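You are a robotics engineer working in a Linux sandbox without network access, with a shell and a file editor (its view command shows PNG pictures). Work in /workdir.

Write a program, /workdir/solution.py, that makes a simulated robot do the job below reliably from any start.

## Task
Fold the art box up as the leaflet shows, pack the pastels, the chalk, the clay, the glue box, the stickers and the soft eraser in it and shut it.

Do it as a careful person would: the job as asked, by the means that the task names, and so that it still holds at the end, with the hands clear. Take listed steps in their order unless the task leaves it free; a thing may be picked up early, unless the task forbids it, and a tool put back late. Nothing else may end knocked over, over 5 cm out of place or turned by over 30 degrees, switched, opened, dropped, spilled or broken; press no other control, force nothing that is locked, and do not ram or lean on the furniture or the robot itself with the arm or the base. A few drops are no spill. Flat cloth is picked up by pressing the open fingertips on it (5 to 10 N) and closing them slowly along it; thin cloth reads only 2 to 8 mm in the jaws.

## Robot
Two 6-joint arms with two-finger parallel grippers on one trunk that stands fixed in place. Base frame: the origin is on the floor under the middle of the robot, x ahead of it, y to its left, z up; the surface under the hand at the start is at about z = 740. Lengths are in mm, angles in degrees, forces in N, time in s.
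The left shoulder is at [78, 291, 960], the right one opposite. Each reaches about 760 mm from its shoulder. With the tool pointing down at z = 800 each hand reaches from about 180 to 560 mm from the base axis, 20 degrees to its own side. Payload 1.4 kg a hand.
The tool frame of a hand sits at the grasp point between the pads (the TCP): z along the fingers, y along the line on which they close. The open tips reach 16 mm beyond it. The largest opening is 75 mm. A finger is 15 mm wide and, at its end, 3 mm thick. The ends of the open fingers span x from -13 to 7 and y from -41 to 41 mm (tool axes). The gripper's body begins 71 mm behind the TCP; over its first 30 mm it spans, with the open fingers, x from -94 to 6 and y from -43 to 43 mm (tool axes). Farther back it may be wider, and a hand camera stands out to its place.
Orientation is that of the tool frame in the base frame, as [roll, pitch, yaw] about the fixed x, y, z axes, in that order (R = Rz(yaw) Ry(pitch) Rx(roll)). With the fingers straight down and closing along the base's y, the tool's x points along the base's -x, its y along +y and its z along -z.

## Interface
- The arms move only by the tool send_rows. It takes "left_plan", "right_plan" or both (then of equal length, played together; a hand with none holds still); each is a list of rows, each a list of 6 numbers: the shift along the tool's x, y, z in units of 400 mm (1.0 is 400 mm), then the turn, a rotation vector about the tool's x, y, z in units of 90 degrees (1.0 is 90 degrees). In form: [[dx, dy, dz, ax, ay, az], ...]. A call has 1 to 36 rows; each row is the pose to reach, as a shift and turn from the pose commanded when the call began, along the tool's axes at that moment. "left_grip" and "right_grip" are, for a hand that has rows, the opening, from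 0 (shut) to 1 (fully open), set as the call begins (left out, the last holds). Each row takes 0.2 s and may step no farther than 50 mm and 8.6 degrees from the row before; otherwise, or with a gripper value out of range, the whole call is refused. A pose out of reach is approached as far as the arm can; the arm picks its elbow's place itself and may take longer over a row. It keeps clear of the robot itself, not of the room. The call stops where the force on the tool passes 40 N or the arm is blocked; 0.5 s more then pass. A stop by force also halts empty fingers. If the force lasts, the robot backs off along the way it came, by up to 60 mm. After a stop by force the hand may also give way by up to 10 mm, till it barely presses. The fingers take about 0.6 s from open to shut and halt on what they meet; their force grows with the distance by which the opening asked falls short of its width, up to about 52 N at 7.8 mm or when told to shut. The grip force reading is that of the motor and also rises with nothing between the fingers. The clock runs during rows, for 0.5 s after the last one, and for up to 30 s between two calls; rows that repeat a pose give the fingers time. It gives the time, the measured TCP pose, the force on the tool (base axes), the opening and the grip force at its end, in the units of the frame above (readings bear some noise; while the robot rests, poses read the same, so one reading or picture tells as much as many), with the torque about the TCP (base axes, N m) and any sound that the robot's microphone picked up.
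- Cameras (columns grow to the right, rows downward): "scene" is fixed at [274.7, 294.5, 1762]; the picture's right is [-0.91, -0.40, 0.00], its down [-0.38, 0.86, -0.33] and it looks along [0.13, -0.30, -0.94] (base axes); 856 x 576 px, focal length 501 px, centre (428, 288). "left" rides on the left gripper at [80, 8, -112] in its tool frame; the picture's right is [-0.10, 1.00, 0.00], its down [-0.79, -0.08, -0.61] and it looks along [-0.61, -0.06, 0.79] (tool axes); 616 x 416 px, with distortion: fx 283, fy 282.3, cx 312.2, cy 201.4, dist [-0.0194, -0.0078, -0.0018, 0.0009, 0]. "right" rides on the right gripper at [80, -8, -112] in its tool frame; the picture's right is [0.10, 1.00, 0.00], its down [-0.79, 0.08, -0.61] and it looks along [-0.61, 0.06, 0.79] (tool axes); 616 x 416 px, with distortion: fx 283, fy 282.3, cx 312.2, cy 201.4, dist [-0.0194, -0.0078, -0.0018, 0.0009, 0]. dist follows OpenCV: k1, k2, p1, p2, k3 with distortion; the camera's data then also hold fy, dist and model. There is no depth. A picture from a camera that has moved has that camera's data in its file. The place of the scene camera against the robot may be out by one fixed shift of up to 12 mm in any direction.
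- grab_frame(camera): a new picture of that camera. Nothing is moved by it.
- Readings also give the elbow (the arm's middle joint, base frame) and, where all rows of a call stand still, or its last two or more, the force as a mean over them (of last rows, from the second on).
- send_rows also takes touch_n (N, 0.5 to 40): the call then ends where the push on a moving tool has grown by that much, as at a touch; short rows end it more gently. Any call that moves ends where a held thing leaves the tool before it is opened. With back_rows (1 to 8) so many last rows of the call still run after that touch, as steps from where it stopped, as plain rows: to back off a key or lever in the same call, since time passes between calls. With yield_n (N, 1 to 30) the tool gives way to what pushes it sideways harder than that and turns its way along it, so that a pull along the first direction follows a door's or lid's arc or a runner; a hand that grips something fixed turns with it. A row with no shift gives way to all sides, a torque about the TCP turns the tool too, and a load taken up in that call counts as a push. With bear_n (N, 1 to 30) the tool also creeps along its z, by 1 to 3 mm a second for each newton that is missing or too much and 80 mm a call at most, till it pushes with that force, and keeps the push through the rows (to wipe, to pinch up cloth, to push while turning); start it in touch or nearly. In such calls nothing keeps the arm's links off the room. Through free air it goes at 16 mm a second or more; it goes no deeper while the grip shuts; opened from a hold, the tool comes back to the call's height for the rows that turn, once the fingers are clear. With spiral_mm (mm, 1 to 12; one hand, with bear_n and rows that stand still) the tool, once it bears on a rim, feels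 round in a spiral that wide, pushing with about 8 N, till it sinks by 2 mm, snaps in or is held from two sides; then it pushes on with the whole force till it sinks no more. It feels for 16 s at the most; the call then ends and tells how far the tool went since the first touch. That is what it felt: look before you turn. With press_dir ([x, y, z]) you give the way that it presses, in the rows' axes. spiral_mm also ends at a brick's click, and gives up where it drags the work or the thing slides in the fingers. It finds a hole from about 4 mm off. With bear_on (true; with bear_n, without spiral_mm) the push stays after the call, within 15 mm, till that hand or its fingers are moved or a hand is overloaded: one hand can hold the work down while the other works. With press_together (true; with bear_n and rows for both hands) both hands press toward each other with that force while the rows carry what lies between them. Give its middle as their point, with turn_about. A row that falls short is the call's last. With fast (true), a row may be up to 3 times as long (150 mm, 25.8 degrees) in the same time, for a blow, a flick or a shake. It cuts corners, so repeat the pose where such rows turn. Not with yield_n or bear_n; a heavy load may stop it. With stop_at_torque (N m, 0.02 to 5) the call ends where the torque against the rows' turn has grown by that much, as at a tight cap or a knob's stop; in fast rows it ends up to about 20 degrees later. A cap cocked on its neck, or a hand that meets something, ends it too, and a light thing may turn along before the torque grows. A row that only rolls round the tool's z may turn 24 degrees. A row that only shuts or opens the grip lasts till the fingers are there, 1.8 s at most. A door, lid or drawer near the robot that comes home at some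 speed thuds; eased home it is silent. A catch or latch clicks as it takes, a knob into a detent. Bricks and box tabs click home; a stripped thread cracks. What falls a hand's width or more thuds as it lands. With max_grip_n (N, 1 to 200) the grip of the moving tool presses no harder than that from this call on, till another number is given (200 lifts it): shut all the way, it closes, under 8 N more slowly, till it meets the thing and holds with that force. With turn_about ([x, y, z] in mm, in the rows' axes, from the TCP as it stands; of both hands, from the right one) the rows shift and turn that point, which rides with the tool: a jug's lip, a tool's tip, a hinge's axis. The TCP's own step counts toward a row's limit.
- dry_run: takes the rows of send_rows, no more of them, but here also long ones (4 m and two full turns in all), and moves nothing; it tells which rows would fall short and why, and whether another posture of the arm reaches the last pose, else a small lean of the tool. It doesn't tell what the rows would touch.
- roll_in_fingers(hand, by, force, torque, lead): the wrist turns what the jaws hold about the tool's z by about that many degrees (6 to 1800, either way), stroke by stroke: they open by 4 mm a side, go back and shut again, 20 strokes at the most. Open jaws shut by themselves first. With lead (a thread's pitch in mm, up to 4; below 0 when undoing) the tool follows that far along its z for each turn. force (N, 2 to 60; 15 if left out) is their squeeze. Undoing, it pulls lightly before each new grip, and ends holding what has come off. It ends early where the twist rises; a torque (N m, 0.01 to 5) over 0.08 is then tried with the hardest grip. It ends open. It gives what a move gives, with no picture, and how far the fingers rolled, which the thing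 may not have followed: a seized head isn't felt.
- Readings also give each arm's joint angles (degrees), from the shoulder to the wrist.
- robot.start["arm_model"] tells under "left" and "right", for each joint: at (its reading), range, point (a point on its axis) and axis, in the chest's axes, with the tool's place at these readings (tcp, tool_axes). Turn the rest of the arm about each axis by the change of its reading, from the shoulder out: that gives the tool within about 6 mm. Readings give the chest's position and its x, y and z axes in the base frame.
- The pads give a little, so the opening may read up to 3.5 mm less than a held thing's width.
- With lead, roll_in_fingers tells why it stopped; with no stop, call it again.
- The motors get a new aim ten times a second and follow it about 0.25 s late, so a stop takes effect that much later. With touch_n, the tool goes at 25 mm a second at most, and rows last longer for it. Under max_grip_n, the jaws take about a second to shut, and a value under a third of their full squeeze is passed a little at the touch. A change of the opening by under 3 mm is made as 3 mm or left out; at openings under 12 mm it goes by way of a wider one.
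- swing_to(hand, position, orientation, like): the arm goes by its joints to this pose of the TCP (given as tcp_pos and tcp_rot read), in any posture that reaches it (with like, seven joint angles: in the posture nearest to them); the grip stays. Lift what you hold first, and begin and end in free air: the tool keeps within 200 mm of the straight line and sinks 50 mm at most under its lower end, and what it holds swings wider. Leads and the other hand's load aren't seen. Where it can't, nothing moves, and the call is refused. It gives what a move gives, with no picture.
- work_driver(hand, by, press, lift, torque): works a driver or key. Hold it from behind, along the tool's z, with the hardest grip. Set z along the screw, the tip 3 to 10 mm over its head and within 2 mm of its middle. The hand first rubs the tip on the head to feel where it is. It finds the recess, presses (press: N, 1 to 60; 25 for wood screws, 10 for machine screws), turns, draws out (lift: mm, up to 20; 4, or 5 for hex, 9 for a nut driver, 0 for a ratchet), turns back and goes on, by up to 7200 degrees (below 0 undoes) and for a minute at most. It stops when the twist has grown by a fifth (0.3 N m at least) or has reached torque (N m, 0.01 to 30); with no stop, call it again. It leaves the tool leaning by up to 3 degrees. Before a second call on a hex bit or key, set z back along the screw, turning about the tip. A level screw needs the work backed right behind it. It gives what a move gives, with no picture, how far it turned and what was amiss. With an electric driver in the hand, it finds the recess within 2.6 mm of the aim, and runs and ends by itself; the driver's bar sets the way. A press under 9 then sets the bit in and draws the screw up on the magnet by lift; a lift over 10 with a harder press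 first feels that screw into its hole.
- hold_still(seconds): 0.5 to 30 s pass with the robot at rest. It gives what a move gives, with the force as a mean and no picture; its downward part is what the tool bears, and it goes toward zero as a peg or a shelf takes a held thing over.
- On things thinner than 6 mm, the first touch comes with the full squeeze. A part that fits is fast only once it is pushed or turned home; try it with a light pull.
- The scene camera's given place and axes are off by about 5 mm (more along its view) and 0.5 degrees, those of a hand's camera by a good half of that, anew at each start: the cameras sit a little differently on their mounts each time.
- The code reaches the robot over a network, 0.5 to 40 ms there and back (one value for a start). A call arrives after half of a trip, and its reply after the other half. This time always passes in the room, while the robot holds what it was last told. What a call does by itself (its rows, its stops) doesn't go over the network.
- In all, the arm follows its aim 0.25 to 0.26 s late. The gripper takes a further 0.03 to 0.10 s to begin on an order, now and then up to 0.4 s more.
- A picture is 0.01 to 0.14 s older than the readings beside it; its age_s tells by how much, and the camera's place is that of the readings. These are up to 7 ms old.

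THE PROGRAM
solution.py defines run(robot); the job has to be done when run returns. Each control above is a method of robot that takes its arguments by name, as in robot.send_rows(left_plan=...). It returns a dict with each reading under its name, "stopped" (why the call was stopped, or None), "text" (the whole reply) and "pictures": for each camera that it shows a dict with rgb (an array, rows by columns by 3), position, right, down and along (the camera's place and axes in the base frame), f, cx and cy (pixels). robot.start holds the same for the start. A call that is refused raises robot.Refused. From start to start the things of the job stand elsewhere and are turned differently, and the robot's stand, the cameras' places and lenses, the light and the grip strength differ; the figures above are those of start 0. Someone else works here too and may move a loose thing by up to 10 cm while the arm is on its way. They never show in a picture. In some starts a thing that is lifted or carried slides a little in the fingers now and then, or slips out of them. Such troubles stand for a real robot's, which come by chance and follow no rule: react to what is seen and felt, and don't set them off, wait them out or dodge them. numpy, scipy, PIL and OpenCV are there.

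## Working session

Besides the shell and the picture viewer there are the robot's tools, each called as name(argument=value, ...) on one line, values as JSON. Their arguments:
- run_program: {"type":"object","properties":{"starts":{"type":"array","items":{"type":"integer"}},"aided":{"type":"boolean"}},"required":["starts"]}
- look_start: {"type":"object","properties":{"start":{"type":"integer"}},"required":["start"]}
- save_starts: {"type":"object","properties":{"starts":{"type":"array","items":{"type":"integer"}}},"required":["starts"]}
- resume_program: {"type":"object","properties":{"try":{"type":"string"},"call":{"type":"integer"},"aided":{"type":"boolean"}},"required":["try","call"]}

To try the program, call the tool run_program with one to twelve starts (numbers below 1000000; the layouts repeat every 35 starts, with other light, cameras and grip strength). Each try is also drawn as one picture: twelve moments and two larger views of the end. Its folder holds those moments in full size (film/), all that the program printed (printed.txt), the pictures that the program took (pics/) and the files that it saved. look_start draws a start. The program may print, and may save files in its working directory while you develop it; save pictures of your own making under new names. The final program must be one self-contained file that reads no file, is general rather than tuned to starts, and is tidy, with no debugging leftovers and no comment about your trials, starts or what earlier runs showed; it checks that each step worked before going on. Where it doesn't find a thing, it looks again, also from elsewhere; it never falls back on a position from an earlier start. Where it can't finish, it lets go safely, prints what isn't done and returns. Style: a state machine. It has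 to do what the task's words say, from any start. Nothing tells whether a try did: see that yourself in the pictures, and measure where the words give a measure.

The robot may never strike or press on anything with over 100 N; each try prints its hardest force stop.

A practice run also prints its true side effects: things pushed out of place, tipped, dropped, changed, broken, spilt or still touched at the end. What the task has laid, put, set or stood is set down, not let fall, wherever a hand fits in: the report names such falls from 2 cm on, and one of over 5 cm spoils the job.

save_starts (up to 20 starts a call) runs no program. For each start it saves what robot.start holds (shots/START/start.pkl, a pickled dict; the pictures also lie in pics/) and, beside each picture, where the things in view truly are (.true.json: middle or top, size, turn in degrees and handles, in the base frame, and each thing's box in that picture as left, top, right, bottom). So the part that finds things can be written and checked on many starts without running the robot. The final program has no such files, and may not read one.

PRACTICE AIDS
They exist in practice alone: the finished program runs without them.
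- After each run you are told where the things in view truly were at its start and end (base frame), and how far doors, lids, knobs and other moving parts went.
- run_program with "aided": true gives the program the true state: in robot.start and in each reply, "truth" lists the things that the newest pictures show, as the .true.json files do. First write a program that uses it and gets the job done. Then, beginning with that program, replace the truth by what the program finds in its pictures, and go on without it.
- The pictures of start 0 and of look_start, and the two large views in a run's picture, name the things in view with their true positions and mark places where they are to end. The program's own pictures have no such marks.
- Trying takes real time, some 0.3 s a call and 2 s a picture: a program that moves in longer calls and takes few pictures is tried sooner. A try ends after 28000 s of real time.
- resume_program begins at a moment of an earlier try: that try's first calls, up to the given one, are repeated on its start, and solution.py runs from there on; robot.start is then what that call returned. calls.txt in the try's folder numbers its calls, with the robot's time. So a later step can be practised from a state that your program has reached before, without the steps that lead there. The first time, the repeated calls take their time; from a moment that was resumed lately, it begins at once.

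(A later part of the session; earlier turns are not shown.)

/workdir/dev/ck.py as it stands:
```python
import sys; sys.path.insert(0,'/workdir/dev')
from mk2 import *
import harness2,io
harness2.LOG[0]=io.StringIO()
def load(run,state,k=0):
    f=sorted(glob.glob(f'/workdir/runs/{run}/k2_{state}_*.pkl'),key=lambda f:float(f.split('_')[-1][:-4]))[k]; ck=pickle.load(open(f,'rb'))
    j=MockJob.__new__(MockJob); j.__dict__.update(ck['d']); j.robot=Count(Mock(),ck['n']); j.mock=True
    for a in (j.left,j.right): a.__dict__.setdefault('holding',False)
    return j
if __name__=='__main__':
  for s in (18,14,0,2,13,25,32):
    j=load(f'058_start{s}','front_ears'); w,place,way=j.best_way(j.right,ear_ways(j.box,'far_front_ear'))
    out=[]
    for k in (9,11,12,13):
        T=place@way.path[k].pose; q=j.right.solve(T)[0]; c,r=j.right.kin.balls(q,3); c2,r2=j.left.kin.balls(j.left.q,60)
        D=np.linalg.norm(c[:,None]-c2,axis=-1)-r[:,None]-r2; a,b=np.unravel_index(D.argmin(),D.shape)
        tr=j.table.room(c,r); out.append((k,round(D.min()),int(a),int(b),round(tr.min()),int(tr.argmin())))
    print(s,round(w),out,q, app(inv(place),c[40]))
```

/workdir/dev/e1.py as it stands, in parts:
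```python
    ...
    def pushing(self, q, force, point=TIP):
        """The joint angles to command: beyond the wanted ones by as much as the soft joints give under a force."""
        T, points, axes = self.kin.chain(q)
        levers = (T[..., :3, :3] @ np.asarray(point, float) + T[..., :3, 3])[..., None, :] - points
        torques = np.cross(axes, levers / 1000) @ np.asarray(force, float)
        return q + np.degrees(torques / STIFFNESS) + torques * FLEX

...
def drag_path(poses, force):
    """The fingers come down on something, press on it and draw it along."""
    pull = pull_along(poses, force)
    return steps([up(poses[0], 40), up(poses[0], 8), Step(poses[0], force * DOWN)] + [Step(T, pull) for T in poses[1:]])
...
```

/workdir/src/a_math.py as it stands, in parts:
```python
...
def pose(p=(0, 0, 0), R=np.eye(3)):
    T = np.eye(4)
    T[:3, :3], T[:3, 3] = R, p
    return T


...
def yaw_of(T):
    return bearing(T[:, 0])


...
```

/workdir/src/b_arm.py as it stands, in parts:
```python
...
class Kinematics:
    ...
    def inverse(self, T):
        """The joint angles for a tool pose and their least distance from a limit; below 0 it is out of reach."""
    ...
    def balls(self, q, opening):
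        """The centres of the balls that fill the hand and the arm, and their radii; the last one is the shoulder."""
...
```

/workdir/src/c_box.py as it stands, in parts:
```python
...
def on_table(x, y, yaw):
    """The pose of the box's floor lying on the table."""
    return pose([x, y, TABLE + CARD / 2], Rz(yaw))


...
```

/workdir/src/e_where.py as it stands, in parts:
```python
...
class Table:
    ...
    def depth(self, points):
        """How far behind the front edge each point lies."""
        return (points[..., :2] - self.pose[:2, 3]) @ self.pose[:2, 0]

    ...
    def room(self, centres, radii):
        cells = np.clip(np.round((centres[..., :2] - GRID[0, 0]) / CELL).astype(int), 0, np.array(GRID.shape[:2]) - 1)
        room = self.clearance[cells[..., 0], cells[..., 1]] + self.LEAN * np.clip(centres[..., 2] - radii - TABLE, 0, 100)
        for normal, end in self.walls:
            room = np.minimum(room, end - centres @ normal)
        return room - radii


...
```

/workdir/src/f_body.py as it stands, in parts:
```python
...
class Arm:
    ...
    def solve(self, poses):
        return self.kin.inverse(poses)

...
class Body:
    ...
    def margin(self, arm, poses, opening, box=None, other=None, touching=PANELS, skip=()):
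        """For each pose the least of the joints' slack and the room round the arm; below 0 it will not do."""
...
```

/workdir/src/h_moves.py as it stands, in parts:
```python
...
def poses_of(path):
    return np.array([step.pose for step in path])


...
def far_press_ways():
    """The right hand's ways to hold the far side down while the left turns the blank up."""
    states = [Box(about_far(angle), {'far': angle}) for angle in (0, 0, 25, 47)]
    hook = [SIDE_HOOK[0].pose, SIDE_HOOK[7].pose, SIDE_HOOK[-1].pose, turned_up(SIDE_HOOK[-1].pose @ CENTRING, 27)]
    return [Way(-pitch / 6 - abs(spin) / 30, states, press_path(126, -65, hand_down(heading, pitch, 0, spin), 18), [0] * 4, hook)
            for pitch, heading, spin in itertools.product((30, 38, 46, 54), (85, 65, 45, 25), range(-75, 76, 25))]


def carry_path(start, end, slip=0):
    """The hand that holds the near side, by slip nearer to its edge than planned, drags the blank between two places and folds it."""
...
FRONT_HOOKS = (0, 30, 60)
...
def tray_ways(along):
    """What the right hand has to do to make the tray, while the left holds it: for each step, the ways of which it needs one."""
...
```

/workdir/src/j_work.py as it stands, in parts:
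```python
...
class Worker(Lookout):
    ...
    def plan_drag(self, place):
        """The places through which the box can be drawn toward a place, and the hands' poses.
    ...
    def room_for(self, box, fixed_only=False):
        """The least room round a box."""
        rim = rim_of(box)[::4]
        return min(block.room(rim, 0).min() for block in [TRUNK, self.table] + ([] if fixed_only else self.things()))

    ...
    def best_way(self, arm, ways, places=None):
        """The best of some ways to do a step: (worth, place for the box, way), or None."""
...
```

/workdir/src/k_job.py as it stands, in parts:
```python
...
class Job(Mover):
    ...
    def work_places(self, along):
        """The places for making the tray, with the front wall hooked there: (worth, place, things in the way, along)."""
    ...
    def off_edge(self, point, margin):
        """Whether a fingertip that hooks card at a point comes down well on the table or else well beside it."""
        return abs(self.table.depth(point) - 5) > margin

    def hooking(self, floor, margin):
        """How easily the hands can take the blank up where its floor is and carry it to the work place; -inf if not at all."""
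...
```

```bash
cd /workdir; sed -n '100,125p' runs/070_start7/calls.txt | cut -c1-260; ls runs/070_start7/film; sed -n 30,128p src/b_arm.py
```

```text
100 167.2 s grab_frame
101 167.2 s grab_frame
102 167.3 s grab_frame
103 169.5 s send_rows
104 171.0 s send_rows
105 174.4 s send_rows
106 175.9 s send_rows
107 176.8 s send_rows
108 182.2 s send_rows
109 186.1 s send_rows
110 187.8 s send_rows
111 189.6 s send_rows
112 190.8 s send_rows
113 192.3 s send_rows
114 193.1 s swing_to
115 196.4 s send_rows
116 197.2 s swing_to
117 197.2 s grab_frame
118 197.2 s grab_frame
119 197.3 s grab_frame
120 199.9 s send_rows
121 202.0 s send_rows
122 202.0 s grab_frame
123 202.0 s grab_frame
124 202.1 s grab_frame
125 204.2 s send_rows
00_0s.png
01_23s.png
02_87s.png
03_113s.png
04_160s.png
05_210s.png
06_243s.png
07_269s.png
08_290s.png
09_299s.png
10_320s.png
11_325s.png
    _, q2, q3, q4, q5, _ = np.moveaxis(q, -1, 0)
    wrist = sin(q2 + q3 + q4) * (1.02 + 0.45 * sin(q5))
    elbow = wrist + 4.94 * sin(q2 + q3 - FOREARM_BEND)
    torques = 0 * q2, elbow + 8.41 * sin(q2), elbow, wrist, -0.45 * cos(q2 + q3 + q4) * cos(q5), 0 * q2
    return np.stack(torques, -1) * FLEX


class Kinematics:
    """One arm in closed form. Every method also takes stacks of postures or poses.

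    Without errors it is the arm as its readings have it. The errors are six offsets of the joints, how far the tool
    then lies from its reading in the posture HOME, and how the whole arm leans about x and y.
    """

    def __init__(self, side, errors=None):
        self.side, self.sign, self.errors = side, 1 if side == 'right' else -1, errors
        self.base, self.stand = np.array([60, -300.0 * self.sign, 960]), np.eye(4)
        if errors is not None:
            read, bent = Kinematics(side).forward(HOME)[:3, 3], self.forward(HOME)[:3, 3]
            self.stand = pose(read + errors[6:9], Rx(errors[9]) @ Ry(errors[10] + LEAN)) @ pose(-bent)

    def bend(self, q):
        """What the joints' true angles have over their readings."""
        return 0 if self.errors is None else self.errors[:6] + sag(q) - sag(HOME)

    def chain(self, q):
        """The tool's pose, a point on each joint's axis and the axes."""
        q1, q2, q3, q4, q5, q6 = np.moveaxis((q + self.bend(q))[..., None], -2, 0)
        upward = np.zeros_like(q1) + [0, 0, 1.0]
        out = cos(q1) * [1, 0, 0] + self.sign * sin(q1) * [0, 1, 0]
        across = np.cross(upward, out)

        def way(pitch):
            return out * sin(pitch) + upward * cos(pitch)

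        shoulder = self.base + SHOULDER * out
        elbow = shoulder + UPPER_ARM * way(q2)
        forearm = elbow + FOREARM * way(q2 + q3 - FOREARM_BEND)
        link, swivel = way(q2 + q3 + q4), way(q2 + q3 + q4 + 90)
        wrist = forearm + WRIST_LINK * link
        z = link * sin(q5) + self.sign * across * cos(q5)
        x = swivel * cos(q6) + self.sign * np.cross(z, swivel) * sin(q6)
        T = np.zeros(z.shape[:-1] + (4, 4))
        T[..., :3, :3] = np.stack([x, np.cross(z, x), z], -1)
        T[..., :3, 3] = wrist - T[..., :3, :3] @ WRIST
        T[..., 3, 3] = 1
        points = np.stack([self.base + 0 * out, shoulder, elbow, forearm, wrist, wrist], -2)
        axes = np.stack([self.sign * upward, across, across, across, self.sign * swivel, self.sign * z], -2)
        return self.stand @ T, app(self.stand, points), axes @ self.stand[:3, :3].T

    def forward(self, q):
        return self.chain(q)[0]

    def inverse(self, T):
        """The joint angles for a tool pose and their least distance from a limit; below 0 it is out of reach."""
        T = inv(self.stand) @ T
        wx, wy, wz = np.moveaxis(T[..., :3, :3] @ WRIST + T[..., :3, 3] - self.base, -1, 0)
        q1 = np.arctan2(wy, wx)
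        c, s = np.cos(q1), np.sin(q1)
        (x0, x1, x2), (z0, z1, z2) = [(c * T[..., 0, k] + s * T[..., 1, k], c * T[..., 1, k] - s * T[..., 0, k],
                                       T[..., 2, k]) for k in (0, 2)]
        pitch = np.arctan2(z0, z2) % (2 * np.pi)
        cp, sp = np.cos(pitch), np.sin(pitch)
        reach, height = np.hypot(wx, wy) - SHOULDER - WRIST_LINK * sp, wz - WRIST_LINK * cp
        span = np.hypot(reach, height)
        bend = np.arccos(np.clip((span ** 2 - UPPER_ARM ** 2 - FOREARM ** 2) / (2 * UPPER_ARM * FOREARM), -1, 1))
        q2 = np.arctan2(reach, height) - np.arctan2(FOREARM * np.sin(bend), UPPER_ARM + FOREARM * np.cos(bend))
        q3 = bend + math.radians(FOREARM_BEND)
        q5 = np.arccos(np.clip(self.sign * z1, -1, 1))
        q6 = np.arctan2(self.sign * (x1 * (z2 * cp + z0 * sp) - z1 * (x0 * sp + x2 * cp)), x0 * cp - x2 * sp)
        q = np.degrees(np.stack([self.sign * q1, q2, q3, pitch - q2 - q3, q5, q6], -1))
        q = q - self.bend(q)
        return q, np.minimum(slack_of(q), (UPPER_ARM + FOREARM - 4 - span) / 2)

    def hand(self, opening):
        """Balls (x, y, z, radius) that fill the hand, in the tool frame; the fingers come first."""
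        layers = ((10, (-5, 3), 3), (0, (-13, 1), 4.5), (-15, (-24, -12, 0), 6.5),
                  (-32, (-36, -19, -3), 10), (-50, (-50, -29, -8), 14), (-61, (-80,), 11))
        balls = [(x, side * (opening / 2 + r), z, r) for side in (-1, 1) for z, xs, r in layers for x in xs]
        balls += [(x, y, -84, 20) for x in (-76, -44, -12) for y in (-26, 0, 26)]
        balls += [(-44, 0, z, 36) for z in (-125, -160, -185)]
        balls += [(x, -self.sign * y, z, r) for x, y, z, r in ((80, 8, -112, 19), (45, 5, -118, 9), (15, 2, -124, 9))]
        return np.array(balls, float)

    def balls(self, q, opening):
        """The centres of the balls that fill the hand and the arm, and their radii; the last one is the shoulder."""
        T, points, axes = self.chain(q)
        hand = self.hand(0)
        spread = np.multiply.outer(opening, (np.arange(len(hand)) < FINGER_BALLS)[:, None] * np.sign(hand[:, :3]) * [0, 0.5, 0])
        _, _, elbow, forearm, wrist, _ = np.moveaxis(points, -2, 0)
        shoulder, back = points[..., 1, :], -self.sign * axes[..., 4, :]
        over = unit(np.cross(forearm - elbow, axes[..., 2, :]))
        links = [(forearm + (elbow - forearm) * part + over * rise, r) for part, rise, r in
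                 ((0, 0, 42), (0.2, 12, 36), (0.4, 24, 36), (0.6, 36, 38), (0.8, 48, 42), (1, 20, 55))]
        links += [(wrist + back * 55, 38), (forearm + back * 45, 34)]
        links += [(elbow + (shoulder - elbow) * part, 46) for part in (0.3, 0.55, 0.8)] + [(points[..., 0, :], 62)]
        centres = (hand[:, :3] + spread) @ np.swapaxes(T[..., :3, :3], -1, -2) + T[..., None, :3, 3]
        centres = np.concatenate([centres, np.stack([p for p, _ in links], -2)], -2)
        return centres, np.r_[hand[:, 3], [r for _, r in links]]
```

View /workdir/runs/070_start7/film.png

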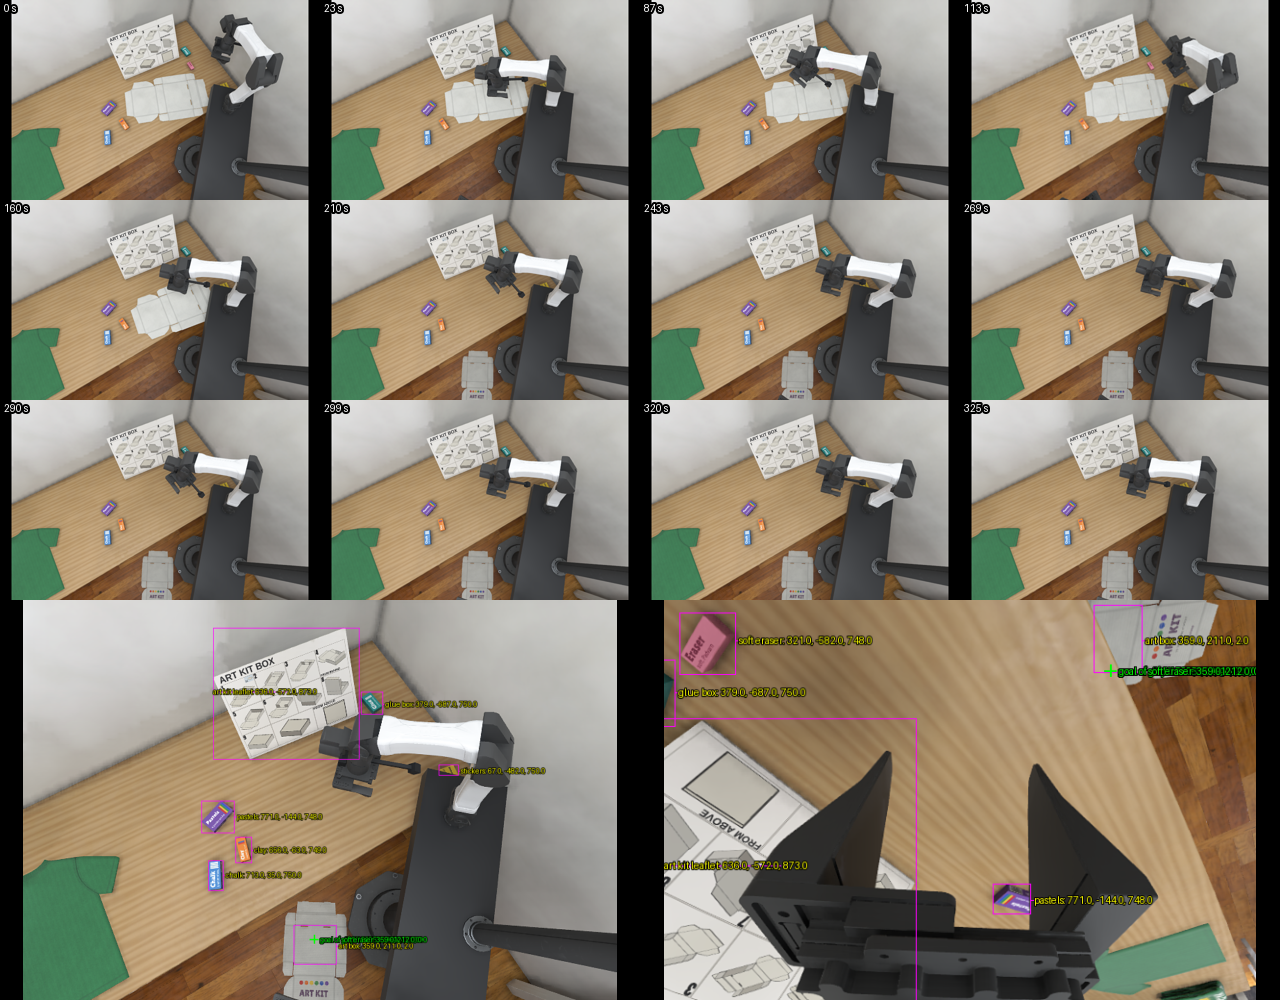

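```bash
cd /workdir/dev; cat > q11.py <<'E'
from ck import *
for k in (0,1):
    j=load('070_start7','drag_blank',k); j.box=j.box
    floors,poses=j.plan_drag(j.stops[0]); print(j.box.floor[:2,3],yaw_of(j.box.floor),j.stops[0][:2,3],yaw_of(j.stops[0]))
    P={a:drag_path(p,8+k) for a,p in poses.items()}
    for i in range(2,len(P[j.left])):
        B={}
        for a in P:
            s=P[a][i]; q=a.pushing(a.solve(s.pose)[0],s.force); B[a]=(a.plain.balls(q,0),q)
        (c,r),q=B[j.left]; (c2,r2),q2=B[j.right]
        D=np.linalg.norm(c[:,None]-c2,axis=-1)-r[:,None]-r2; a,b=np.unravel_index(D.argmin(),D.shape); tr=TRUNK.room(c[:-1],r[:-1])
        print(i,q,'arm-arm',round(D.min()),a,b,c[a],'trunk',round(tr.min()),tr.argmin(),c[tr.argmin()],P[j.left][i].pose[:3,2],P[j.right][i].pose[:3,2])
    j=load('070_start7','recover',k)
    for a in (j.left,j.right): print(a.side,a.q,a.plain.inverse(a.command)[0],a.pose[:3,3],a.command[:3,3])
E
python3 q11.py
```

```text
[ 359.4 -339.9] -66.19131851890236 [ 279.7 -275. ] -27.7978296297256
2 [50.6 73.7 62.4 17.3 89.6 84.8] arm-arm 137 40 36 [ 298.5 -185.2  776.9] trunk 39 53 [104.8 245.4 974.8] [ 0.4 -0.5 -0.8] [-0.3  0.1 -1. ]
3 [51.7 69.6 72.4 16.  87.5 84.1] arm-arm 152 40 36 [ 267.3 -163.4  773.6] trunk 42 53 [103.1 245.5 978.4] [ 0.4 -0.5 -0.8] [-0.3  0.1 -1. ]
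4 [52.1 65.8 80.4 11.8 87.4 84. ] arm-arm 164 40 36 [ 252.5 -150.3  776.5] trunk 46 53 [101.9 246.2 981.6] [ 0.4 -0.5 -0.8] [-0.3  0.1 -1. ]
5 [52.6 62.4 87.3  8.1 87.3 83.8] arm-arm 170 34 36 [ 338.1 -127.1  766. ] trunk 48 53 [100.6 246.9 984.4] [ 0.4 -0.5 -0.8] [-0.3  0.1 -1. ]
6 [53.2 59.4 93.6  4.7 87.1 83.7] arm-arm 175 34 36 [ 323.2 -116.3  768.8] trunk 51 53 [ 99.2 247.6 986.9] [ 0.4 -0.6 -0.8] [-0.3  0.1 -1. ]
7 [53.8 56.7 99.3  1.6 87.  83.5] arm-arm 181 34 36 [ 308.4 -106.2  771.4] trunk 47 40 [ 207.5 -113.9  784.7] [ 0.3 -0.6 -0.8] [-0.3  0.1 -1. ]
8 [ 54.6  54.2 104.5  -1.3  86.8  83.4] arm-arm 186 34 36 [293.4 -96.6 773.9] trunk 34 40 [ 192.5 -102.6  787.2] [ 0.3 -0.6 -0.8] [-0.3  0.  -1. ]
9 [ 55.5  52.  109.3  -4.   86.6  83.2] arm-arm 191 49 36 [311.1 -64.7 862.8] trunk 23 40 [177.5 -91.6 789.6] [ 0.3 -0.6 -0.8] [-0.3  0.  -1. ]
10 [ 56.4  49.9 113.7  -6.5  86.4  83.1] arm-arm 194 49 36 [296.8 -56.6 865. ] trunk 15 40 [162.7 -81.1 792. ] [ 0.3 -0.6 -0.8] [-0.3  0.  -1. ]
left [ 53.9  50.2 103.1 -14.1  87.3  85.6] [ 54.6  53.5 106.   -2.1  86.7  83.2] [ 337.4 -164.5  752.3] [ 282.8 -106.5  687.3]
right [ -9.5  35.9 119.2  44.3  91.1  -0.3] [ -9.7  38.  119.9  43.2  90.5  -0.1] [ 271.9 -338.1  758. ] [ 260.  -335.6  755.2]
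[ 303.2 -301.4] -54.56148169382444 [ 301.6 -295.7] -14.999999999999998
2 [53.6 68.6 73.9 12.5 89.7 84.5] arm-arm 118 40 36 [ 257.2 -174.1  774.3] trunk 43 53 [101.1 244.4 979.2] [ 0.3 -0.6 -0.8] [-0.3  0.  -1. ]
3 [54.2 66.6 80.1 13.7 87.5 83.7] arm-arm 143 49 36 [ 366.  -124.8  841.7] trunk 45 53 [100.  244.5 981. ] [ 0.3 -0.6 -0.8] [-0.3  0.  -1. ]
4 [54.3 64.2 85.1 11.1 87.4 83.6] arm-arm 155 49 36 [ 358.3 -115.1  843.8] trunk 47 53 [ 99.4 245.2 983. ] [ 0.3 -0.6 -0.8] [-0.3  0.  -1. ]
5 [54.5 62.  89.6  8.6 87.3 83.5] arm-arm 167 49 36 [ 350.  -106.4  845.8] trunk 49 53 [ 98.7 245.8 984.8] [ 0.3 -0.6 -0.8] [-0.3  0.1 -1. ]
6 [54.8 60.  93.7  6.4 87.2 83.4] arm-arm 177 49 36 [341.2 -98.6 847.8] trunk 50 53 [ 97.9 246.3 986.4] [ 0.3 -0.6 -0.8] [-0.3  0.1 -1. ]
7 [55.2 58.2 97.4  4.4 87.1 83.3] arm-arm 187 49 36 [332.  -91.9 849.6] trunk 44 40 [ 197.3 -116.8  778.1] [ 0.3 -0.6 -0.8] [-0.3  0.1 -1. ]
8 [ 55.8  56.6 100.8   2.5  87.   83.2] arm-arm 195 49 36 [322.6 -86.2 851.4] trunk 37 40 [ 187.5 -109.8  779.9] [ 0.3 -0.6 -0.8] [-0.3  0.1 -1. ]
9 [ 56.5  55.2 103.7   0.9  86.9  83.2] arm-arm 203 49 36 [312.9 -81.8 853. ] trunk 30 40 [ 177.5 -103.6  781.6] [ 0.3 -0.6 -0.8] [-0.3  0.1 -1. ]
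10 [ 57.3  54.  106.3  -0.6  86.8  83.1] arm-arm 208 40 54 [167.3 -98.4 783.1] trunk 25 40 [167.3 -98.4 783.1] [ 0.3 -0.6 -0.8] [-0.3  0.1 -1. ]
left [ 55.   52.2  98.6 -11.7  88.3  86. ] [ 56.3  56.  102.1   1.8  87.   83.2] [ 338.5 -180.4  751.6] [ 273.2 -113.9  677.7]
right [-10.6  38.5 115.2  46.6  90.7   0. ] [-11.1  39.1 113.9  34.8  92.8  -0.4] [ 281.9 -343.1  756.4] [ 327.8 -361.1  741.7]
```

```bash
cd /workdir/dev; cat > q12.py <<'E'
from ck import *
import sys
j=load(sys.argv[1],'plan_work',0)
print({k:b.pose[:2,3] for k,b in j.blocks.items() if k in THINGS})
places=sorted((o for along in FRONT_HOOKS for o in j.work_places(along)),key=lambda o:-o[0]); print(len(places))
for worth,j.place,crowded,j.along in places[:14]:
    c=copy.copy(j); c.box=j.box.but(j.place); c.blocks={n:b for n,b in j.blocks.items() if n not in crowded}
    w=[c.best_way(j.right,ways) for ways in tray_ways(j.along)]
    starts=[(shift,pose(shift*j.table.pose[:3,0])@j.place) for shift in range(-36,49,12)]
    print(round(worth,1),j.place[:2,3],round(yaw_of(j.place)),j.along,crowded,[x and round(x[0]) for x in w],[round(float(c.hooking(s,23)),1) for _,s in starts],[round(c.room_for(c.box.but(s))) for _,s in starts])
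E
python3 q12.py 070_start4; grep -n "def tray_ways" -B3 -A22 ../src/h_moves.py;  grep -n "def far_press_ways" -A14 ../src/h_moves.py; grep -n "def carry_path" -A16 ../src/h_moves.py
```

```text
{'pastels': array([656.1,  63.5]), 'stickers': array([ 215.5, -608.2]), 'chalk': array([704.7, -83. ]), 'clay': array([503.9,  10.7]), 'soft eraser': array([ 335.7, -621.7]), 'glue box': array([  87.7, -510.2])}
6
-22.5 [ 400. -130.] -15 0 {'clay', 'chalk', 'pastels'} [2, 4, 12, 12, -26, 9, -26, 9] [-inf, -inf, -inf, -inf, -inf, -inf, -inf, -inf] [94, 98, 102, 108, 113, 119, 125, 115]
-23.5 [ 400. -130.] -15 30 {'clay', 'chalk', 'pastels'} [2, 4, 12, 12, -26, 9, -26, 9] [-inf, -inf, -inf, -inf, -inf, -inf, -inf, -inf] [94, 98, 102, 108, 113, 119, 125, 115]
-24.5 [ 400. -130.] -15 60 {'clay', 'chalk', 'pastels'} [2, 4, 12, 12, -26, 9, -26, 9] [-inf, -inf, -inf, -inf, -inf, -inf, -inf, -inf] [94, 98, 102, 108, 113, 119, 125, 115]
-25.0 [ 385. -146.] -15 0 {'clay', 'chalk', 'pastels'} [2, 4, 12, 12, -26, 9, -26, 7] [-inf, -inf, -inf, -inf, -inf, -inf, -inf, -inf] [88, 91, 95, 99, 104, 109, 114, 116]
-26.0 [ 385. -146.] -15 30 {'clay', 'chalk', 'pastels'} [2, 4, 12, 12, -26, 9, -26, 7] [-inf, -inf, -inf, -inf, -inf, -inf, -inf, -inf] [88, 91, 95, 99, 104, 109, 114, 116]
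-27.0 [ 385. -146.] -15 60 {'clay', 'chalk', 'pastels'} [2, 4, 12, 12, -26, 9, -26, 7] [-inf, -inf, -inf, -inf, -inf, -inf, -inf, -inf] [88, 91, 95, 99, 104, 109, 114, 116]
255-
256-
257-@functools.cache
258:def tray_ways(along):
259-    """What the right hand has to do to make the tray, while the left holds it: for each step, the ways of which it needs one."""
260-    flat = Box(np.eye(4))
261-    tray = flat.but(near=89, far=89, front=44)
262-    paths = [sum(side_push_paths(flat.but(far=20), 'far'), []), sum(side_push_paths(flat.but(near=62), 'near'), []),
263-             sum([path for path, _ in roll_paths(tray)], []) + [clamp_step(29, -13), clamp_step(36)], front_hook_path(along)]
264-    choices = [[Way(0, [flat] * len(path), path, [HOOK_OPENING] * len(path))] for path in paths]
265-    for ear in ('far_front_ear', 'near_front_ear'):
266-        choices += [ear_ways(tray.but(front=0, **{ear: now}), ear, [end]) for now, end in ((-38, 70), (45, 140))]
267-    return [[way._replace(partner=[FLOOR_PRESS[-1].pose] * len(way.path)) for way in ways] for ways in choices]
268-
269-
270-@functools.cache
271-def low_sweep(along):
272-    """The balls (x, y, z, radius) of the right hand that pass low over the table as it makes the tray."""
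273-    hand = Kinematics('right').hand(HOOK_OPENING)
274-    swept = np.vstack([np.c_[app(T, hand[:, :3]), hand[:, 3]] for ways in tray_ways(along)[:4] for T in poses_of(ways[0].path)])
275-    return swept[swept[:, 2] - swept[:, 3] < 30]
276-
277-
278-Grasp = namedtuple('Grasp', 'worth pose held width')  # the hand in the thing's frame as it comes, and as it holds it
279-
280-
81:def far_press_ways():
82-    """The right hand's ways to hold the far side down while the left turns the blank up."""
83-    states = [Box(about_far(angle), {'far': angle}) for angle in (0, 0, 25, 47)]
84-    hook = [SIDE_HOOK[0].pose, SIDE_HOOK[7].pose, SIDE_HOOK[-1].pose, turned_up(SIDE_HOOK[-1].pose @ CENTRING, 27)]
85-    return [Way(-pitch / 6 - abs(spin) / 30, states, press_path(126, -65, hand_down(heading, pitch, 0, spin), 18), [0] * 4, hook)
86-            for pitch, heading, spin in itertools.product((30, 38, 46, 54), (85, 65, 45, 25), range(-75, 76, 25))]
87-
88-
89-def carry_path(start, end, slip=0):
90-    """The hand that holds the near side, by slip nearer to its edge than planned, drags the blank between two places and folds it."""
91-    stages = [(0, 75, 45), (0.25, 79, 41), (0.5, 83, 37), (0.75, 87, 33), (1, 90, 30), (1, 90, -2)]
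92-    stages += [(1, angle, -3) for angle in (100, 110, 118)] + [(1, angle, -1) for angle in (105, 90, 72)]
93-    path = [up(Box(blend(start, end, part), {'near': angle})['near'] @ pose([slip, 0, 0]) @ SIDE_GRIP, height)
94-            for part, angle, height in stages]
95-    return path + [path[-1] @ pose([0, 0, -50])]
89:def carry_path(start, end, slip=0):
90-    """The hand that holds the near side, by slip nearer to its edge than planned, drags the blank between two places and folds it."""
91-    stages = [(0, 75, 45), (0.25, 79, 41), (0.5, 83, 37), (0.75, 87, 33), (1, 90, 30), (1, 90, -2)]
92-    stages += [(1, angle, -3) for angle in (100, 110, 118)] + [(1, angle, -1) for angle in (105, 90, 72)]
93-    path = [up(Box(blend(start, end, part), {'near': angle})['near'] @ pose([slip, 0, 0]) @ SIDE_GRIP, height)
94-            for part, angle, height in stages]
95-    return path + [path[-1] @ pose([0, 0, -50])]
96-
97-
98-def side_push_paths(box, side):
99-    """One finger raises a side by its edge, then pushes it far over so that it springs back upright."""
100-    box, out = placed(box), 1 if side == 'far' else -1
101-    start, opening = box.angles[side], 40
102-
103-    def turned(angle):
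104-        return (box.but(**{side: angle})[side] @ pinch(0, 0, -28 * out, -out))[:3, :3]
105-
```

```bash
cd /workdir/dev; cat > q13.py <<'E'
from ck import *
import sys
j=load(sys.argv[1],'plan_work',0); j.place=on_table(400,-130,-15)
c=copy.copy(j); c.blocks={n:b for n,b in j.blocks.items() if n not in ('clay','chalk','pastels')}
t=time.time()
for yaw in (0,6,12,-6):
  for side in (-30,0,30,60):
    out=[]
    for shift in range(-36,49,12):
        f=pose(j.table.pose[:3,:3]@[shift,side,0])@j.place@pose(R=Rz(yaw)); th=copy.copy(c); th.box=j.box.but(f)
        m=th.margin(j.left,carry_path(f,j.place),20,skip=[*PANELS,'partner']).min()
        b=th.best_way(j.right,far_press_ways())
        out.append(f"{int(j.off_edge(app(f,SIDE_EDGE[:3,3]),23))},{m:3.0f},{b[0] if b else -99:3.0f},{j.table.depth(app(f,[0,50,0])):3.0f}")
    print(yaw,side,' | '.join(out))
print(time.time()-t)
E
python3 q13.py 070_start4
```

```text
0 -30 1,  3,-99,  6 | 1,  3,-99, 18 | 1,  3,-99, 30 | 1,  3,  4, 42 | 1,  3,  7, 54 | 1,  3,  7, 66 | 1,  3,  7, 78 | 1,  3,  1, 90
0 0 1,  3, -0,  6 | 1,  3,  7, 18 | 1,  3,  7, 30 | 1,  3,  7, 42 | 1,  3,  7, 54 | 1,  3,  7, 66 | 1,  3,  7, 78 | 1,  3,  7, 90
0 30 1,  3,  7,  6 | 1,  3,  7, 18 | 1,  3,  7, 30 | 1,  3,  7, 42 | 1,  3,  7, 54 | 1,  3,  7, 66 | 1,  3,  7, 78 | 1,  3,  7, 90
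0 60 1,  3,  7,  6 | 1,  3,  7, 18 | 1,  3,  7, 30 | 1,  3,  7, 42 | 1,  3,  7, 54 | 1,  3,  7, 66 | 1,  3,  7, 78 | 1,  3,  7, 90
6 -30 1,  3,-99,  1 | 1,  3,-99, 13 | 1,  3, -2, 25 | 1,  3,  6, 37 | 1,  3,  6, 49 | 1,  3,  4, 61 | 1,  3, -2, 73 | 1,  3,-99, 85
6 0 1,  3,  2,  1 | 1,  3,  7, 13 | 1,  3,  7, 25 | 1,  3,  7, 37 | 1,  3,  7, 49 | 1,  3,  7, 61 | 1,  3,  4, 73 | 1,  3, -1, 85
6 30 1,  3,  7,  1 | 1,  3,  7, 13 | 1,  3,  7, 25 | 1,  3,  7, 37 | 1,  3,  7, 49 | 1,  3,  7, 61 | 1,  3,  7, 73 | 1,  3,  4, 85
6 60 1,  3,  7,  1 | 1,  3,  7, 13 | 1,  3,  7, 25 | 1,  3,  7, 37 | 1,  3,  7, 49 | 1,  3,  7, 61 | 1,  3,  7, 73 | 1,  3,  7, 85
12 -30 1,  3,-99, -3 | 1,  3,-99,  9 | 1,  3,-99, 21 | 1,  3,  1, 33 | 1,  3, -1, 45 | 1,  3,-99, 57 | 1,  3,-99, 69 | 0,  3,-99, 81
12 0 1,  3,  1, -3 | 1,  3,  7,  9 | 1,  3,  6, 21 | 1,  3,  6, 33 | 1,  3,  5, 45 | 1,  3,  0, 57 | 1,  3,-99, 69 | 0,  3,-99, 81
12 30 1,  3,  7, -3 | 1,  3,  7,  9 | 1,  3,  7, 21 | 1,  3,  7, 33 | 1,  3,  6, 45 | 1,  3,  5, 57 | 1,  3,  1, 69 | 0,  3,-99, 81
12 60 1,  3,  7, -3 | 1,  3,  7,  9 | 1,  3,  7, 21 | 1,  3,  7, 33 | 1,  3,  6, 45 | 1,  3,  6, 57 | 1,  3,  5, 69 | 0,  3, -0, 81
-6 -30 1,  3,-99, 10 | 1,  3,-99, 22 | 1,  3,-99, 34 | 1,  3,  3, 46 | 1,  3,  7, 58 | 1,  3,  7, 70 | 1,  3,  7, 82 | 1,  3,  7, 94
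-6 0 1,  3, -1, 10 | 1,  3,  7, 22 | 1,  3,  7, 34 | 1,  3,  7, 46 | 1,  3,  7, 58 | 1,  3,  7, 70 | 1,  3,  7, 82 | 1,  3,  7, 94
-6 30 1,  3,  7, 10 | 1,  3,  7, 22 | 1,  3,  7, 34 | 1,  3,  7, 46 | 1,  3,  7, 58 | 1,  3,  7, 70 | 1,  3,  7, 82 | 1,  3,  7, 94
-6 60 1,  3,  7, 10 | 1,  3,  7, 22 | 1,  3,  7, 34 | 1,  3,  7, 46 | 1,  3,  7, 58 | 1,  3,  7, 70 | 1,  3,  7, 82 | 1,  3,  7, 94
11.602182626724243
```

```bash
cd /workdir/dev; cat > q14.py <<'E'
from ck import *
import sys
j=load(sys.argv[1],'plan_work',0); table=j.table
places=np.array([on_table(*p) for p in itertools.product(range(370,476,8),range(-200,-60,8),range(-30,6,3))])
for along in (0,):
    S=[j.left.solve(places[:,None]@np.array(carry_path(np.eye(4),np.eye(4))))[1].min(1)]
    for ways in tray_ways(along): S.append(np.max([j.right.solve(places[:,None]@poses_of(w.path))[1].min(1) for w in ways],0))
    S=np.array(S).T
    for P,s in zip(places,S):
        d=table.depth(app(P,[(-10,-87,0),(-10,87,0),(along-20,-215,0)]))
        if s.min()>2 and d.min()>8: print(P[:2,3],round(yaw_of(P)),s.round(),d.round(),round(app(P,[-101,-87,0])[0]))
E
python3 q14.py 070_start4
```

```text
[ 370. -200.] 0 [ 3. 13. 22. 18. 37. 10. 48. 19. 41.] [149.  26. 233.] 269
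[ 370. -200.] 3 [ 5. 11. 23. 15. 35.  7. 48. 22. 41.] [153.  24. 241.] 274
[ 370. -192.] -3 [ 3. 16. 21. 21. 35. 13. 50. 14. 41.] [140.  24. 218.] 265
[ 370. -192.] 0 [ 6. 14. 22. 19. 38. 11. 49. 17. 42.] [144.  21. 227.] 269
[ 370. -192.] 3 [ 8. 11. 23. 16. 36.  9. 48. 21. 42.] [147.  18. 236.] 274
[ 370. -184.] -6 [ 4. 20. 20. 25. 31. 13. 51. 10. 39.] [131.  21. 203.] 260
[ 370. -184.] -3 [ 6. 17. 21. 23. 34. 13. 50. 13. 41.] [135.  18. 213.] 265
[ 370. -184.] 0 [ 9. 14. 22. 20. 37. 12. 49. 16. 43.] [138.  15. 222.] 269
[ 370. -184.] 3 [11. 12. 23. 17. 37. 10. 48. 19. 43.] [142.  12. 230.] 274
[ 370. -176.] -9 [ 4. 23. 20. 29. 28. 15. 49.  7. 37.] [121.  19. 188.] 257
[ 370. -176.] -6 [ 7. 20. 20. 26. 31. 13. 51. 10. 39.] [125.  16. 198.] 260
[ 370. -176.] -3 [ 9. 17. 21. 24. 33. 12. 50. 12. 41.] [129.  12. 207.] 265
[ 370. -176.] 0 [12. 15. 22. 21. 36. 12. 49. 15. 42.] [133.   9. 216.] 269
[ 370. -168.] -12 [ 4. 26. 20. 32. 24. 18. 45.  4. 36.] [111.  17. 173.] 253
[ 370. -168.] -9 [ 7. 23. 20. 30. 27. 16. 48.  6. 37.] [115.  13. 183.] 257
[ 370. -168.] -6 [ 9. 21. 21. 27. 30. 14. 50.  9. 39.] [119.  10. 192.] 260
[ 370. -160.] -15 [ 4. 29. 20. 36. 20. 22. 41. 12. 37.] [102.  15. 157.] 250
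[ 370. -160.] -12 [ 7. 26. 20. 33. 23. 20. 44.  7. 36.] [106.  11. 167.] 253
[ 370. -152.] -18 [ 4. 32. 21. 39. 17. 26. 37. 20. 38.] [ 92.  13. 141.] 247
[ 370. -152.] -15 [ 7. 30. 21. 37. 19. 23. 40. 14. 37.] [ 96.   9. 151.] 250
[ 370. -144.] -21 [ 4. 36. 23. 42. 13. 29. 38. 24. 37.] [ 82.  11. 125.] 245
[ 370. -136.] -24 [ 4. 39. 24. 38. 10. 33. 35. 27. 35.] [ 72.   9. 108.] 242
[ 378. -200.] 3 [ 2.  8. 25. 14. 34.  7. 47. 23. 43.] [159.  29. 247.] 282
[ 378. -192.] 0 [ 3. 12. 24. 18. 37. 11. 48. 19. 44.] [149.  26. 233.] 277
[ 378. -192.] 3 [ 5.  9. 25. 15. 35.  8. 47. 22. 44.] [153.  24. 241.] 282
[ 378. -184.] -3 [ 3. 15. 23. 22. 36. 11. 49. 15. 43.] [140.  24. 218.] 273
[ 378. -184.] 0 [ 6. 12. 24. 19. 38. 10. 48. 18. 44.] [144.  21. 227.] 277
[ 378. -184.] 3 [ 8.  9. 25. 16. 36. 10. 47. 21. 45.] [147.  18. 236.] 282
[ 378. -176.] -6 [ 4. 18. 22. 26. 32. 12. 50. 11. 41.] [131.  21. 203.] 268
[ 378. -176.] -3 [ 6. 15. 23. 23. 35. 11. 49. 14. 43.] [135.  18. 213.] 273
[ 378. -176.] 0 [ 9. 12. 24. 20. 38. 10. 48. 17. 44.] [138.  15. 222.] 277
[ 378. -176.] 3 [11. 10. 25. 17. 36.  9. 47. 20. 45.] [142.  12. 230.] 282
[ 378. -168.] -9 [ 4. 21. 22. 29. 29. 16. 48.  5. 39.] [121.  19. 188.] 265
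[ 378. -168.] -6 [ 7. 18. 22. 27. 32. 14. 49. 10. 41.] [125.  16. 198.] 268
[ 378. -168.] -3 [ 9. 15. 23. 24. 35. 11. 49. 13. 43.] [129.  12. 207.] 273
[ 378. -168.] 0 [12. 12. 24. 21. 37.  9. 48. 16. 44.] [133.   9. 216.] 277
[ 378. -160.] -12 [ 4. 25. 22. 33. 25. 19. 44.  5. 38.] [111.  17. 173.] 261
[ 378. -160.] -6 [ 9. 18. 23. 28. 31. 15. 49.  7. 41.] [119.  10. 192.] 268
[ 378. -152.] -15 [ 4. 28. 23. 37. 21. 23. 40. 13. 36.] [102.  15. 157.] 258
[ 378. -152.] -12 [ 7. 25. 23. 34. 24. 21. 43.  7. 38.] [106.  11. 167.] 261
[ 378. -144.] -18 [ 4. 31. 24. 40. 18. 27. 36. 20. 37.] [ 92.  13. 141.] 255
[ 378. -144.] -15 [ 6. 28. 24. 38. 20. 24. 39. 15. 37.] [ 96.   9. 151.] 258
[ 378. -136.] -21 [ 3. 35. 25. 42. 14. 30. 37. 27. 38.] [ 82.  11. 125.] 253
[ 378. -128.] -24 [ 3. 38. 27. 39. 11. 34. 34. 30. 38.] [ 72.   9. 108.] 250
[ 386. -192.] 3 [ 3.  6. 27. 14. 34.  8. 46. 23. 46.] [159.  29. 247.] 290
[ 386. -184.] 0 [ 3.  9. 25. 18. 37.  8. 47. 19. 46.] [149.  26. 233.] 285
[ 386. -184.] 3 [ 6.  6. 27. 15. 35.  7. 46. 22. 46.] [153.  24. 241.] 290
[ 386. -176.] -3 [ 4. 11. 25. 22. 37. 10. 48. 15. 45.] [140.  24. 218.] 281
[ 386. -176.] 0 [ 6.  8. 26. 19. 38.  8. 47. 18. 46.] [144.  21. 227.] 285
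[ 386. -176.] 3 [ 9.  6. 27. 16. 36.  7. 46. 21. 46.] [147.  18. 236.] 290
[ 386. -168.] -6 [ 4. 14. 24. 26. 33. 13. 48. 10. 43.] [131.  21. 203.] 276
[ 386. -168.] -3 [ 6. 11. 25. 23. 36. 11. 48. 15. 45.] [135.  18. 213.] 281
[ 386. -168.] 0 [ 9.  8. 26. 20. 38.  9. 47. 18. 46.] [138.  15. 222.] 285
[ 386. -168.] 3 [11.  6. 27. 17. 36.  6. 46. 21. 46.] [142.  12. 230.] 290
[ 386. -160.] -6 [ 6. 14. 25. 27. 33. 15. 48.  7. 43.] [125.  16. 198.] 276
[ 386. -160.] -3 [ 9. 11. 25. 25. 36. 12. 48. 12. 45.] [129.  12. 207.] 281
[ 386. -160.] 0 [12.  8. 26. 22. 38. 10. 48. 17. 46.] [133.   9. 216.] 285
[ 386. -152.] -12 [ 4. 21. 24. 34. 26. 20. 43.  6. 40.] [111.  17. 173.] 269
[ 386. -152.] -6 [ 9. 14. 25. 29. 32. 16. 47.  3. 43.] [119.  10. 192.] 276
[ 386. -144.] -15 [ 3. 24. 25. 38. 22. 24. 39. 13. 39.] [102.  15. 157.] 266
[ 386. -144.] -12 [ 6. 21. 25. 35. 25. 22. 42.  8. 40.] [106.  11. 167.] 269
[ 386. -136.] -18 [ 3. 28. 26. 41. 19. 28. 35. 20. 38.] [ 92.  13. 141.] 263
[ 386. -136.] -15 [ 6. 24. 26. 39. 22. 25. 38. 15. 39.] [ 96.   9. 151.] 266
[ 386. -128.] -21 [ 3. 32. 28. 40. 16. 31. 36. 27. 37.] [ 82.  11. 125.] 261
[ 386. -120.] -24 [ 2. 36. 30. 40. 13. 35. 33. 33. 38.] [ 72.   9. 108.] 258
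[ 394. -184.] 3 [ 3.  2. 28. 14. 34.  5. 45. 24. 45.] [159.  29. 247.] 298
[ 394. -176.] 0 [ 3.  5. 27. 18. 37.  8. 46. 20. 46.] [149.  26. 233.] 293
[ 394. -168.] -3 [ 4.  7. 27. 23. 38. 11. 47. 14. 46.] [140.  24. 218.] 289
[ 394. -168.] 0 [ 6.  4. 28. 20. 37.  9. 46. 19. 46.] [144.  21. 227.] 293
[ 394. -160.] -6 [ 4. 10. 26. 27. 35. 14. 47.  6. 45.] [131.  21. 203.] 284
[ 394. -160.] -3 [ 6.  7. 27. 24. 38. 12. 47. 11. 46.] [135.  18. 213.] 289
[ 394. -160.] 0 [ 9.  4. 28. 21. 37. 10. 47. 16. 46.] [138.  15. 222.] 293
[ 394. -152.] -6 [ 6. 10. 27. 28. 34. 16. 46.  3. 45.] [125.  16. 198.] 284
[ 394. -152.] -3 [ 9.  7. 27. 25. 37. 13. 46.  8. 46.] [129.  12. 207.] 289
[ 394. -152.] 0 [12.  4. 28. 22. 37. 11. 46. 13. 45.] [133.   9. 216.] 293
[ 394. -144.] -12 [ 3. 17. 27. 35. 27. 21. 42.  6. 42.] [111.  17. 173.] 277
[ 394. -136.] -15 [ 3. 20. 28. 38. 23. 25. 38. 13. 41.] [102.  15. 157.] 274
[ 394. -136.] -12 [ 6. 17. 28. 36. 26. 23. 41.  8. 42.] [106.  11. 167.] 277
[ 394. -128.] -18 [ 3. 24. 29. 40. 20. 29. 34. 20. 40.] [ 92.  13. 141.] 271
[ 394. -128.] -15 [ 6. 20. 29. 39. 23. 26. 37. 15. 41.] [ 96.   9. 151.] 274
[ 394. -120.] -21 [ 3. 28. 30. 39. 17. 32. 35. 27. 39.] [ 82.  11. 125.] 269
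[ 402. -160.] -3 [ 3.  3. 29. 23. 37. 12. 46. 10. 45.] [140.  24. 218.] 297
[ 402. -152.] -6 [ 3.  6. 29. 27. 36. 15. 45.  2. 45.] [131.  21. 203.] 292
[ 402. -152.] -3 [ 6.  3. 29. 24. 37. 13. 45.  8. 45.] [135.  18. 213.] 297
[ 402. -144.] -3 [ 9.  3. 30. 25. 37. 14. 45.  5. 45.] [129.  12. 207.] 297
[ 402. -136.] -12 [ 3. 13. 29. 35. 28. 22. 41.  7. 44.] [111.  17. 173.] 285
[ 402. -128.] -15 [ 3. 16. 30. 39. 25. 26. 37. 14. 43.] [102.  15. 157.] 282
[ 402. -128.] -12 [ 5. 12. 30. 36. 28. 23. 40.  9. 44.] [106.  11. 167.] 285
[ 402. -120.] -18 [ 2. 20. 31. 38. 21. 30. 34. 20. 42.] [ 92.  13. 141.] 279
[ 402. -120.] -15 [ 5. 16. 31. 38. 24. 27. 36. 15. 43.] [ 96.   9. 151.] 282
[ 410. -128.] -12 [ 2.  9. 32. 36. 30. 23. 40.  7. 45.] [111.  17. 173.] 293
[ 410. -128.] -9 [ 5.  5. 32. 33. 33. 21. 42.  2. 45.] [115.  13. 183.] 297
[ 410. -120.] -12 [ 5.  8. 33. 37. 29. 24. 39.  9. 45.] [106.  11. 167.] 293
[ 410. -112.] -15 [ 4. 12. 34. 37. 26. 28. 35. 16. 45.] [ 96.   9. 151.] 290
[ 418. -112.] -12 [ 4.  4. 35. 36. 31. 25. 38. 10. 44.] [106.  11. 167.] 301
[ 418. -104.] -15 [ 4.  8. 36. 35. 27. 29. 35. 16. 44.] [ 96.   9. 151.] 298
[426. -96.] -15 [ 3.  3. 39. 33. 29. 27. 34. 16. 43.] [ 96.   9. 151.] 306
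```

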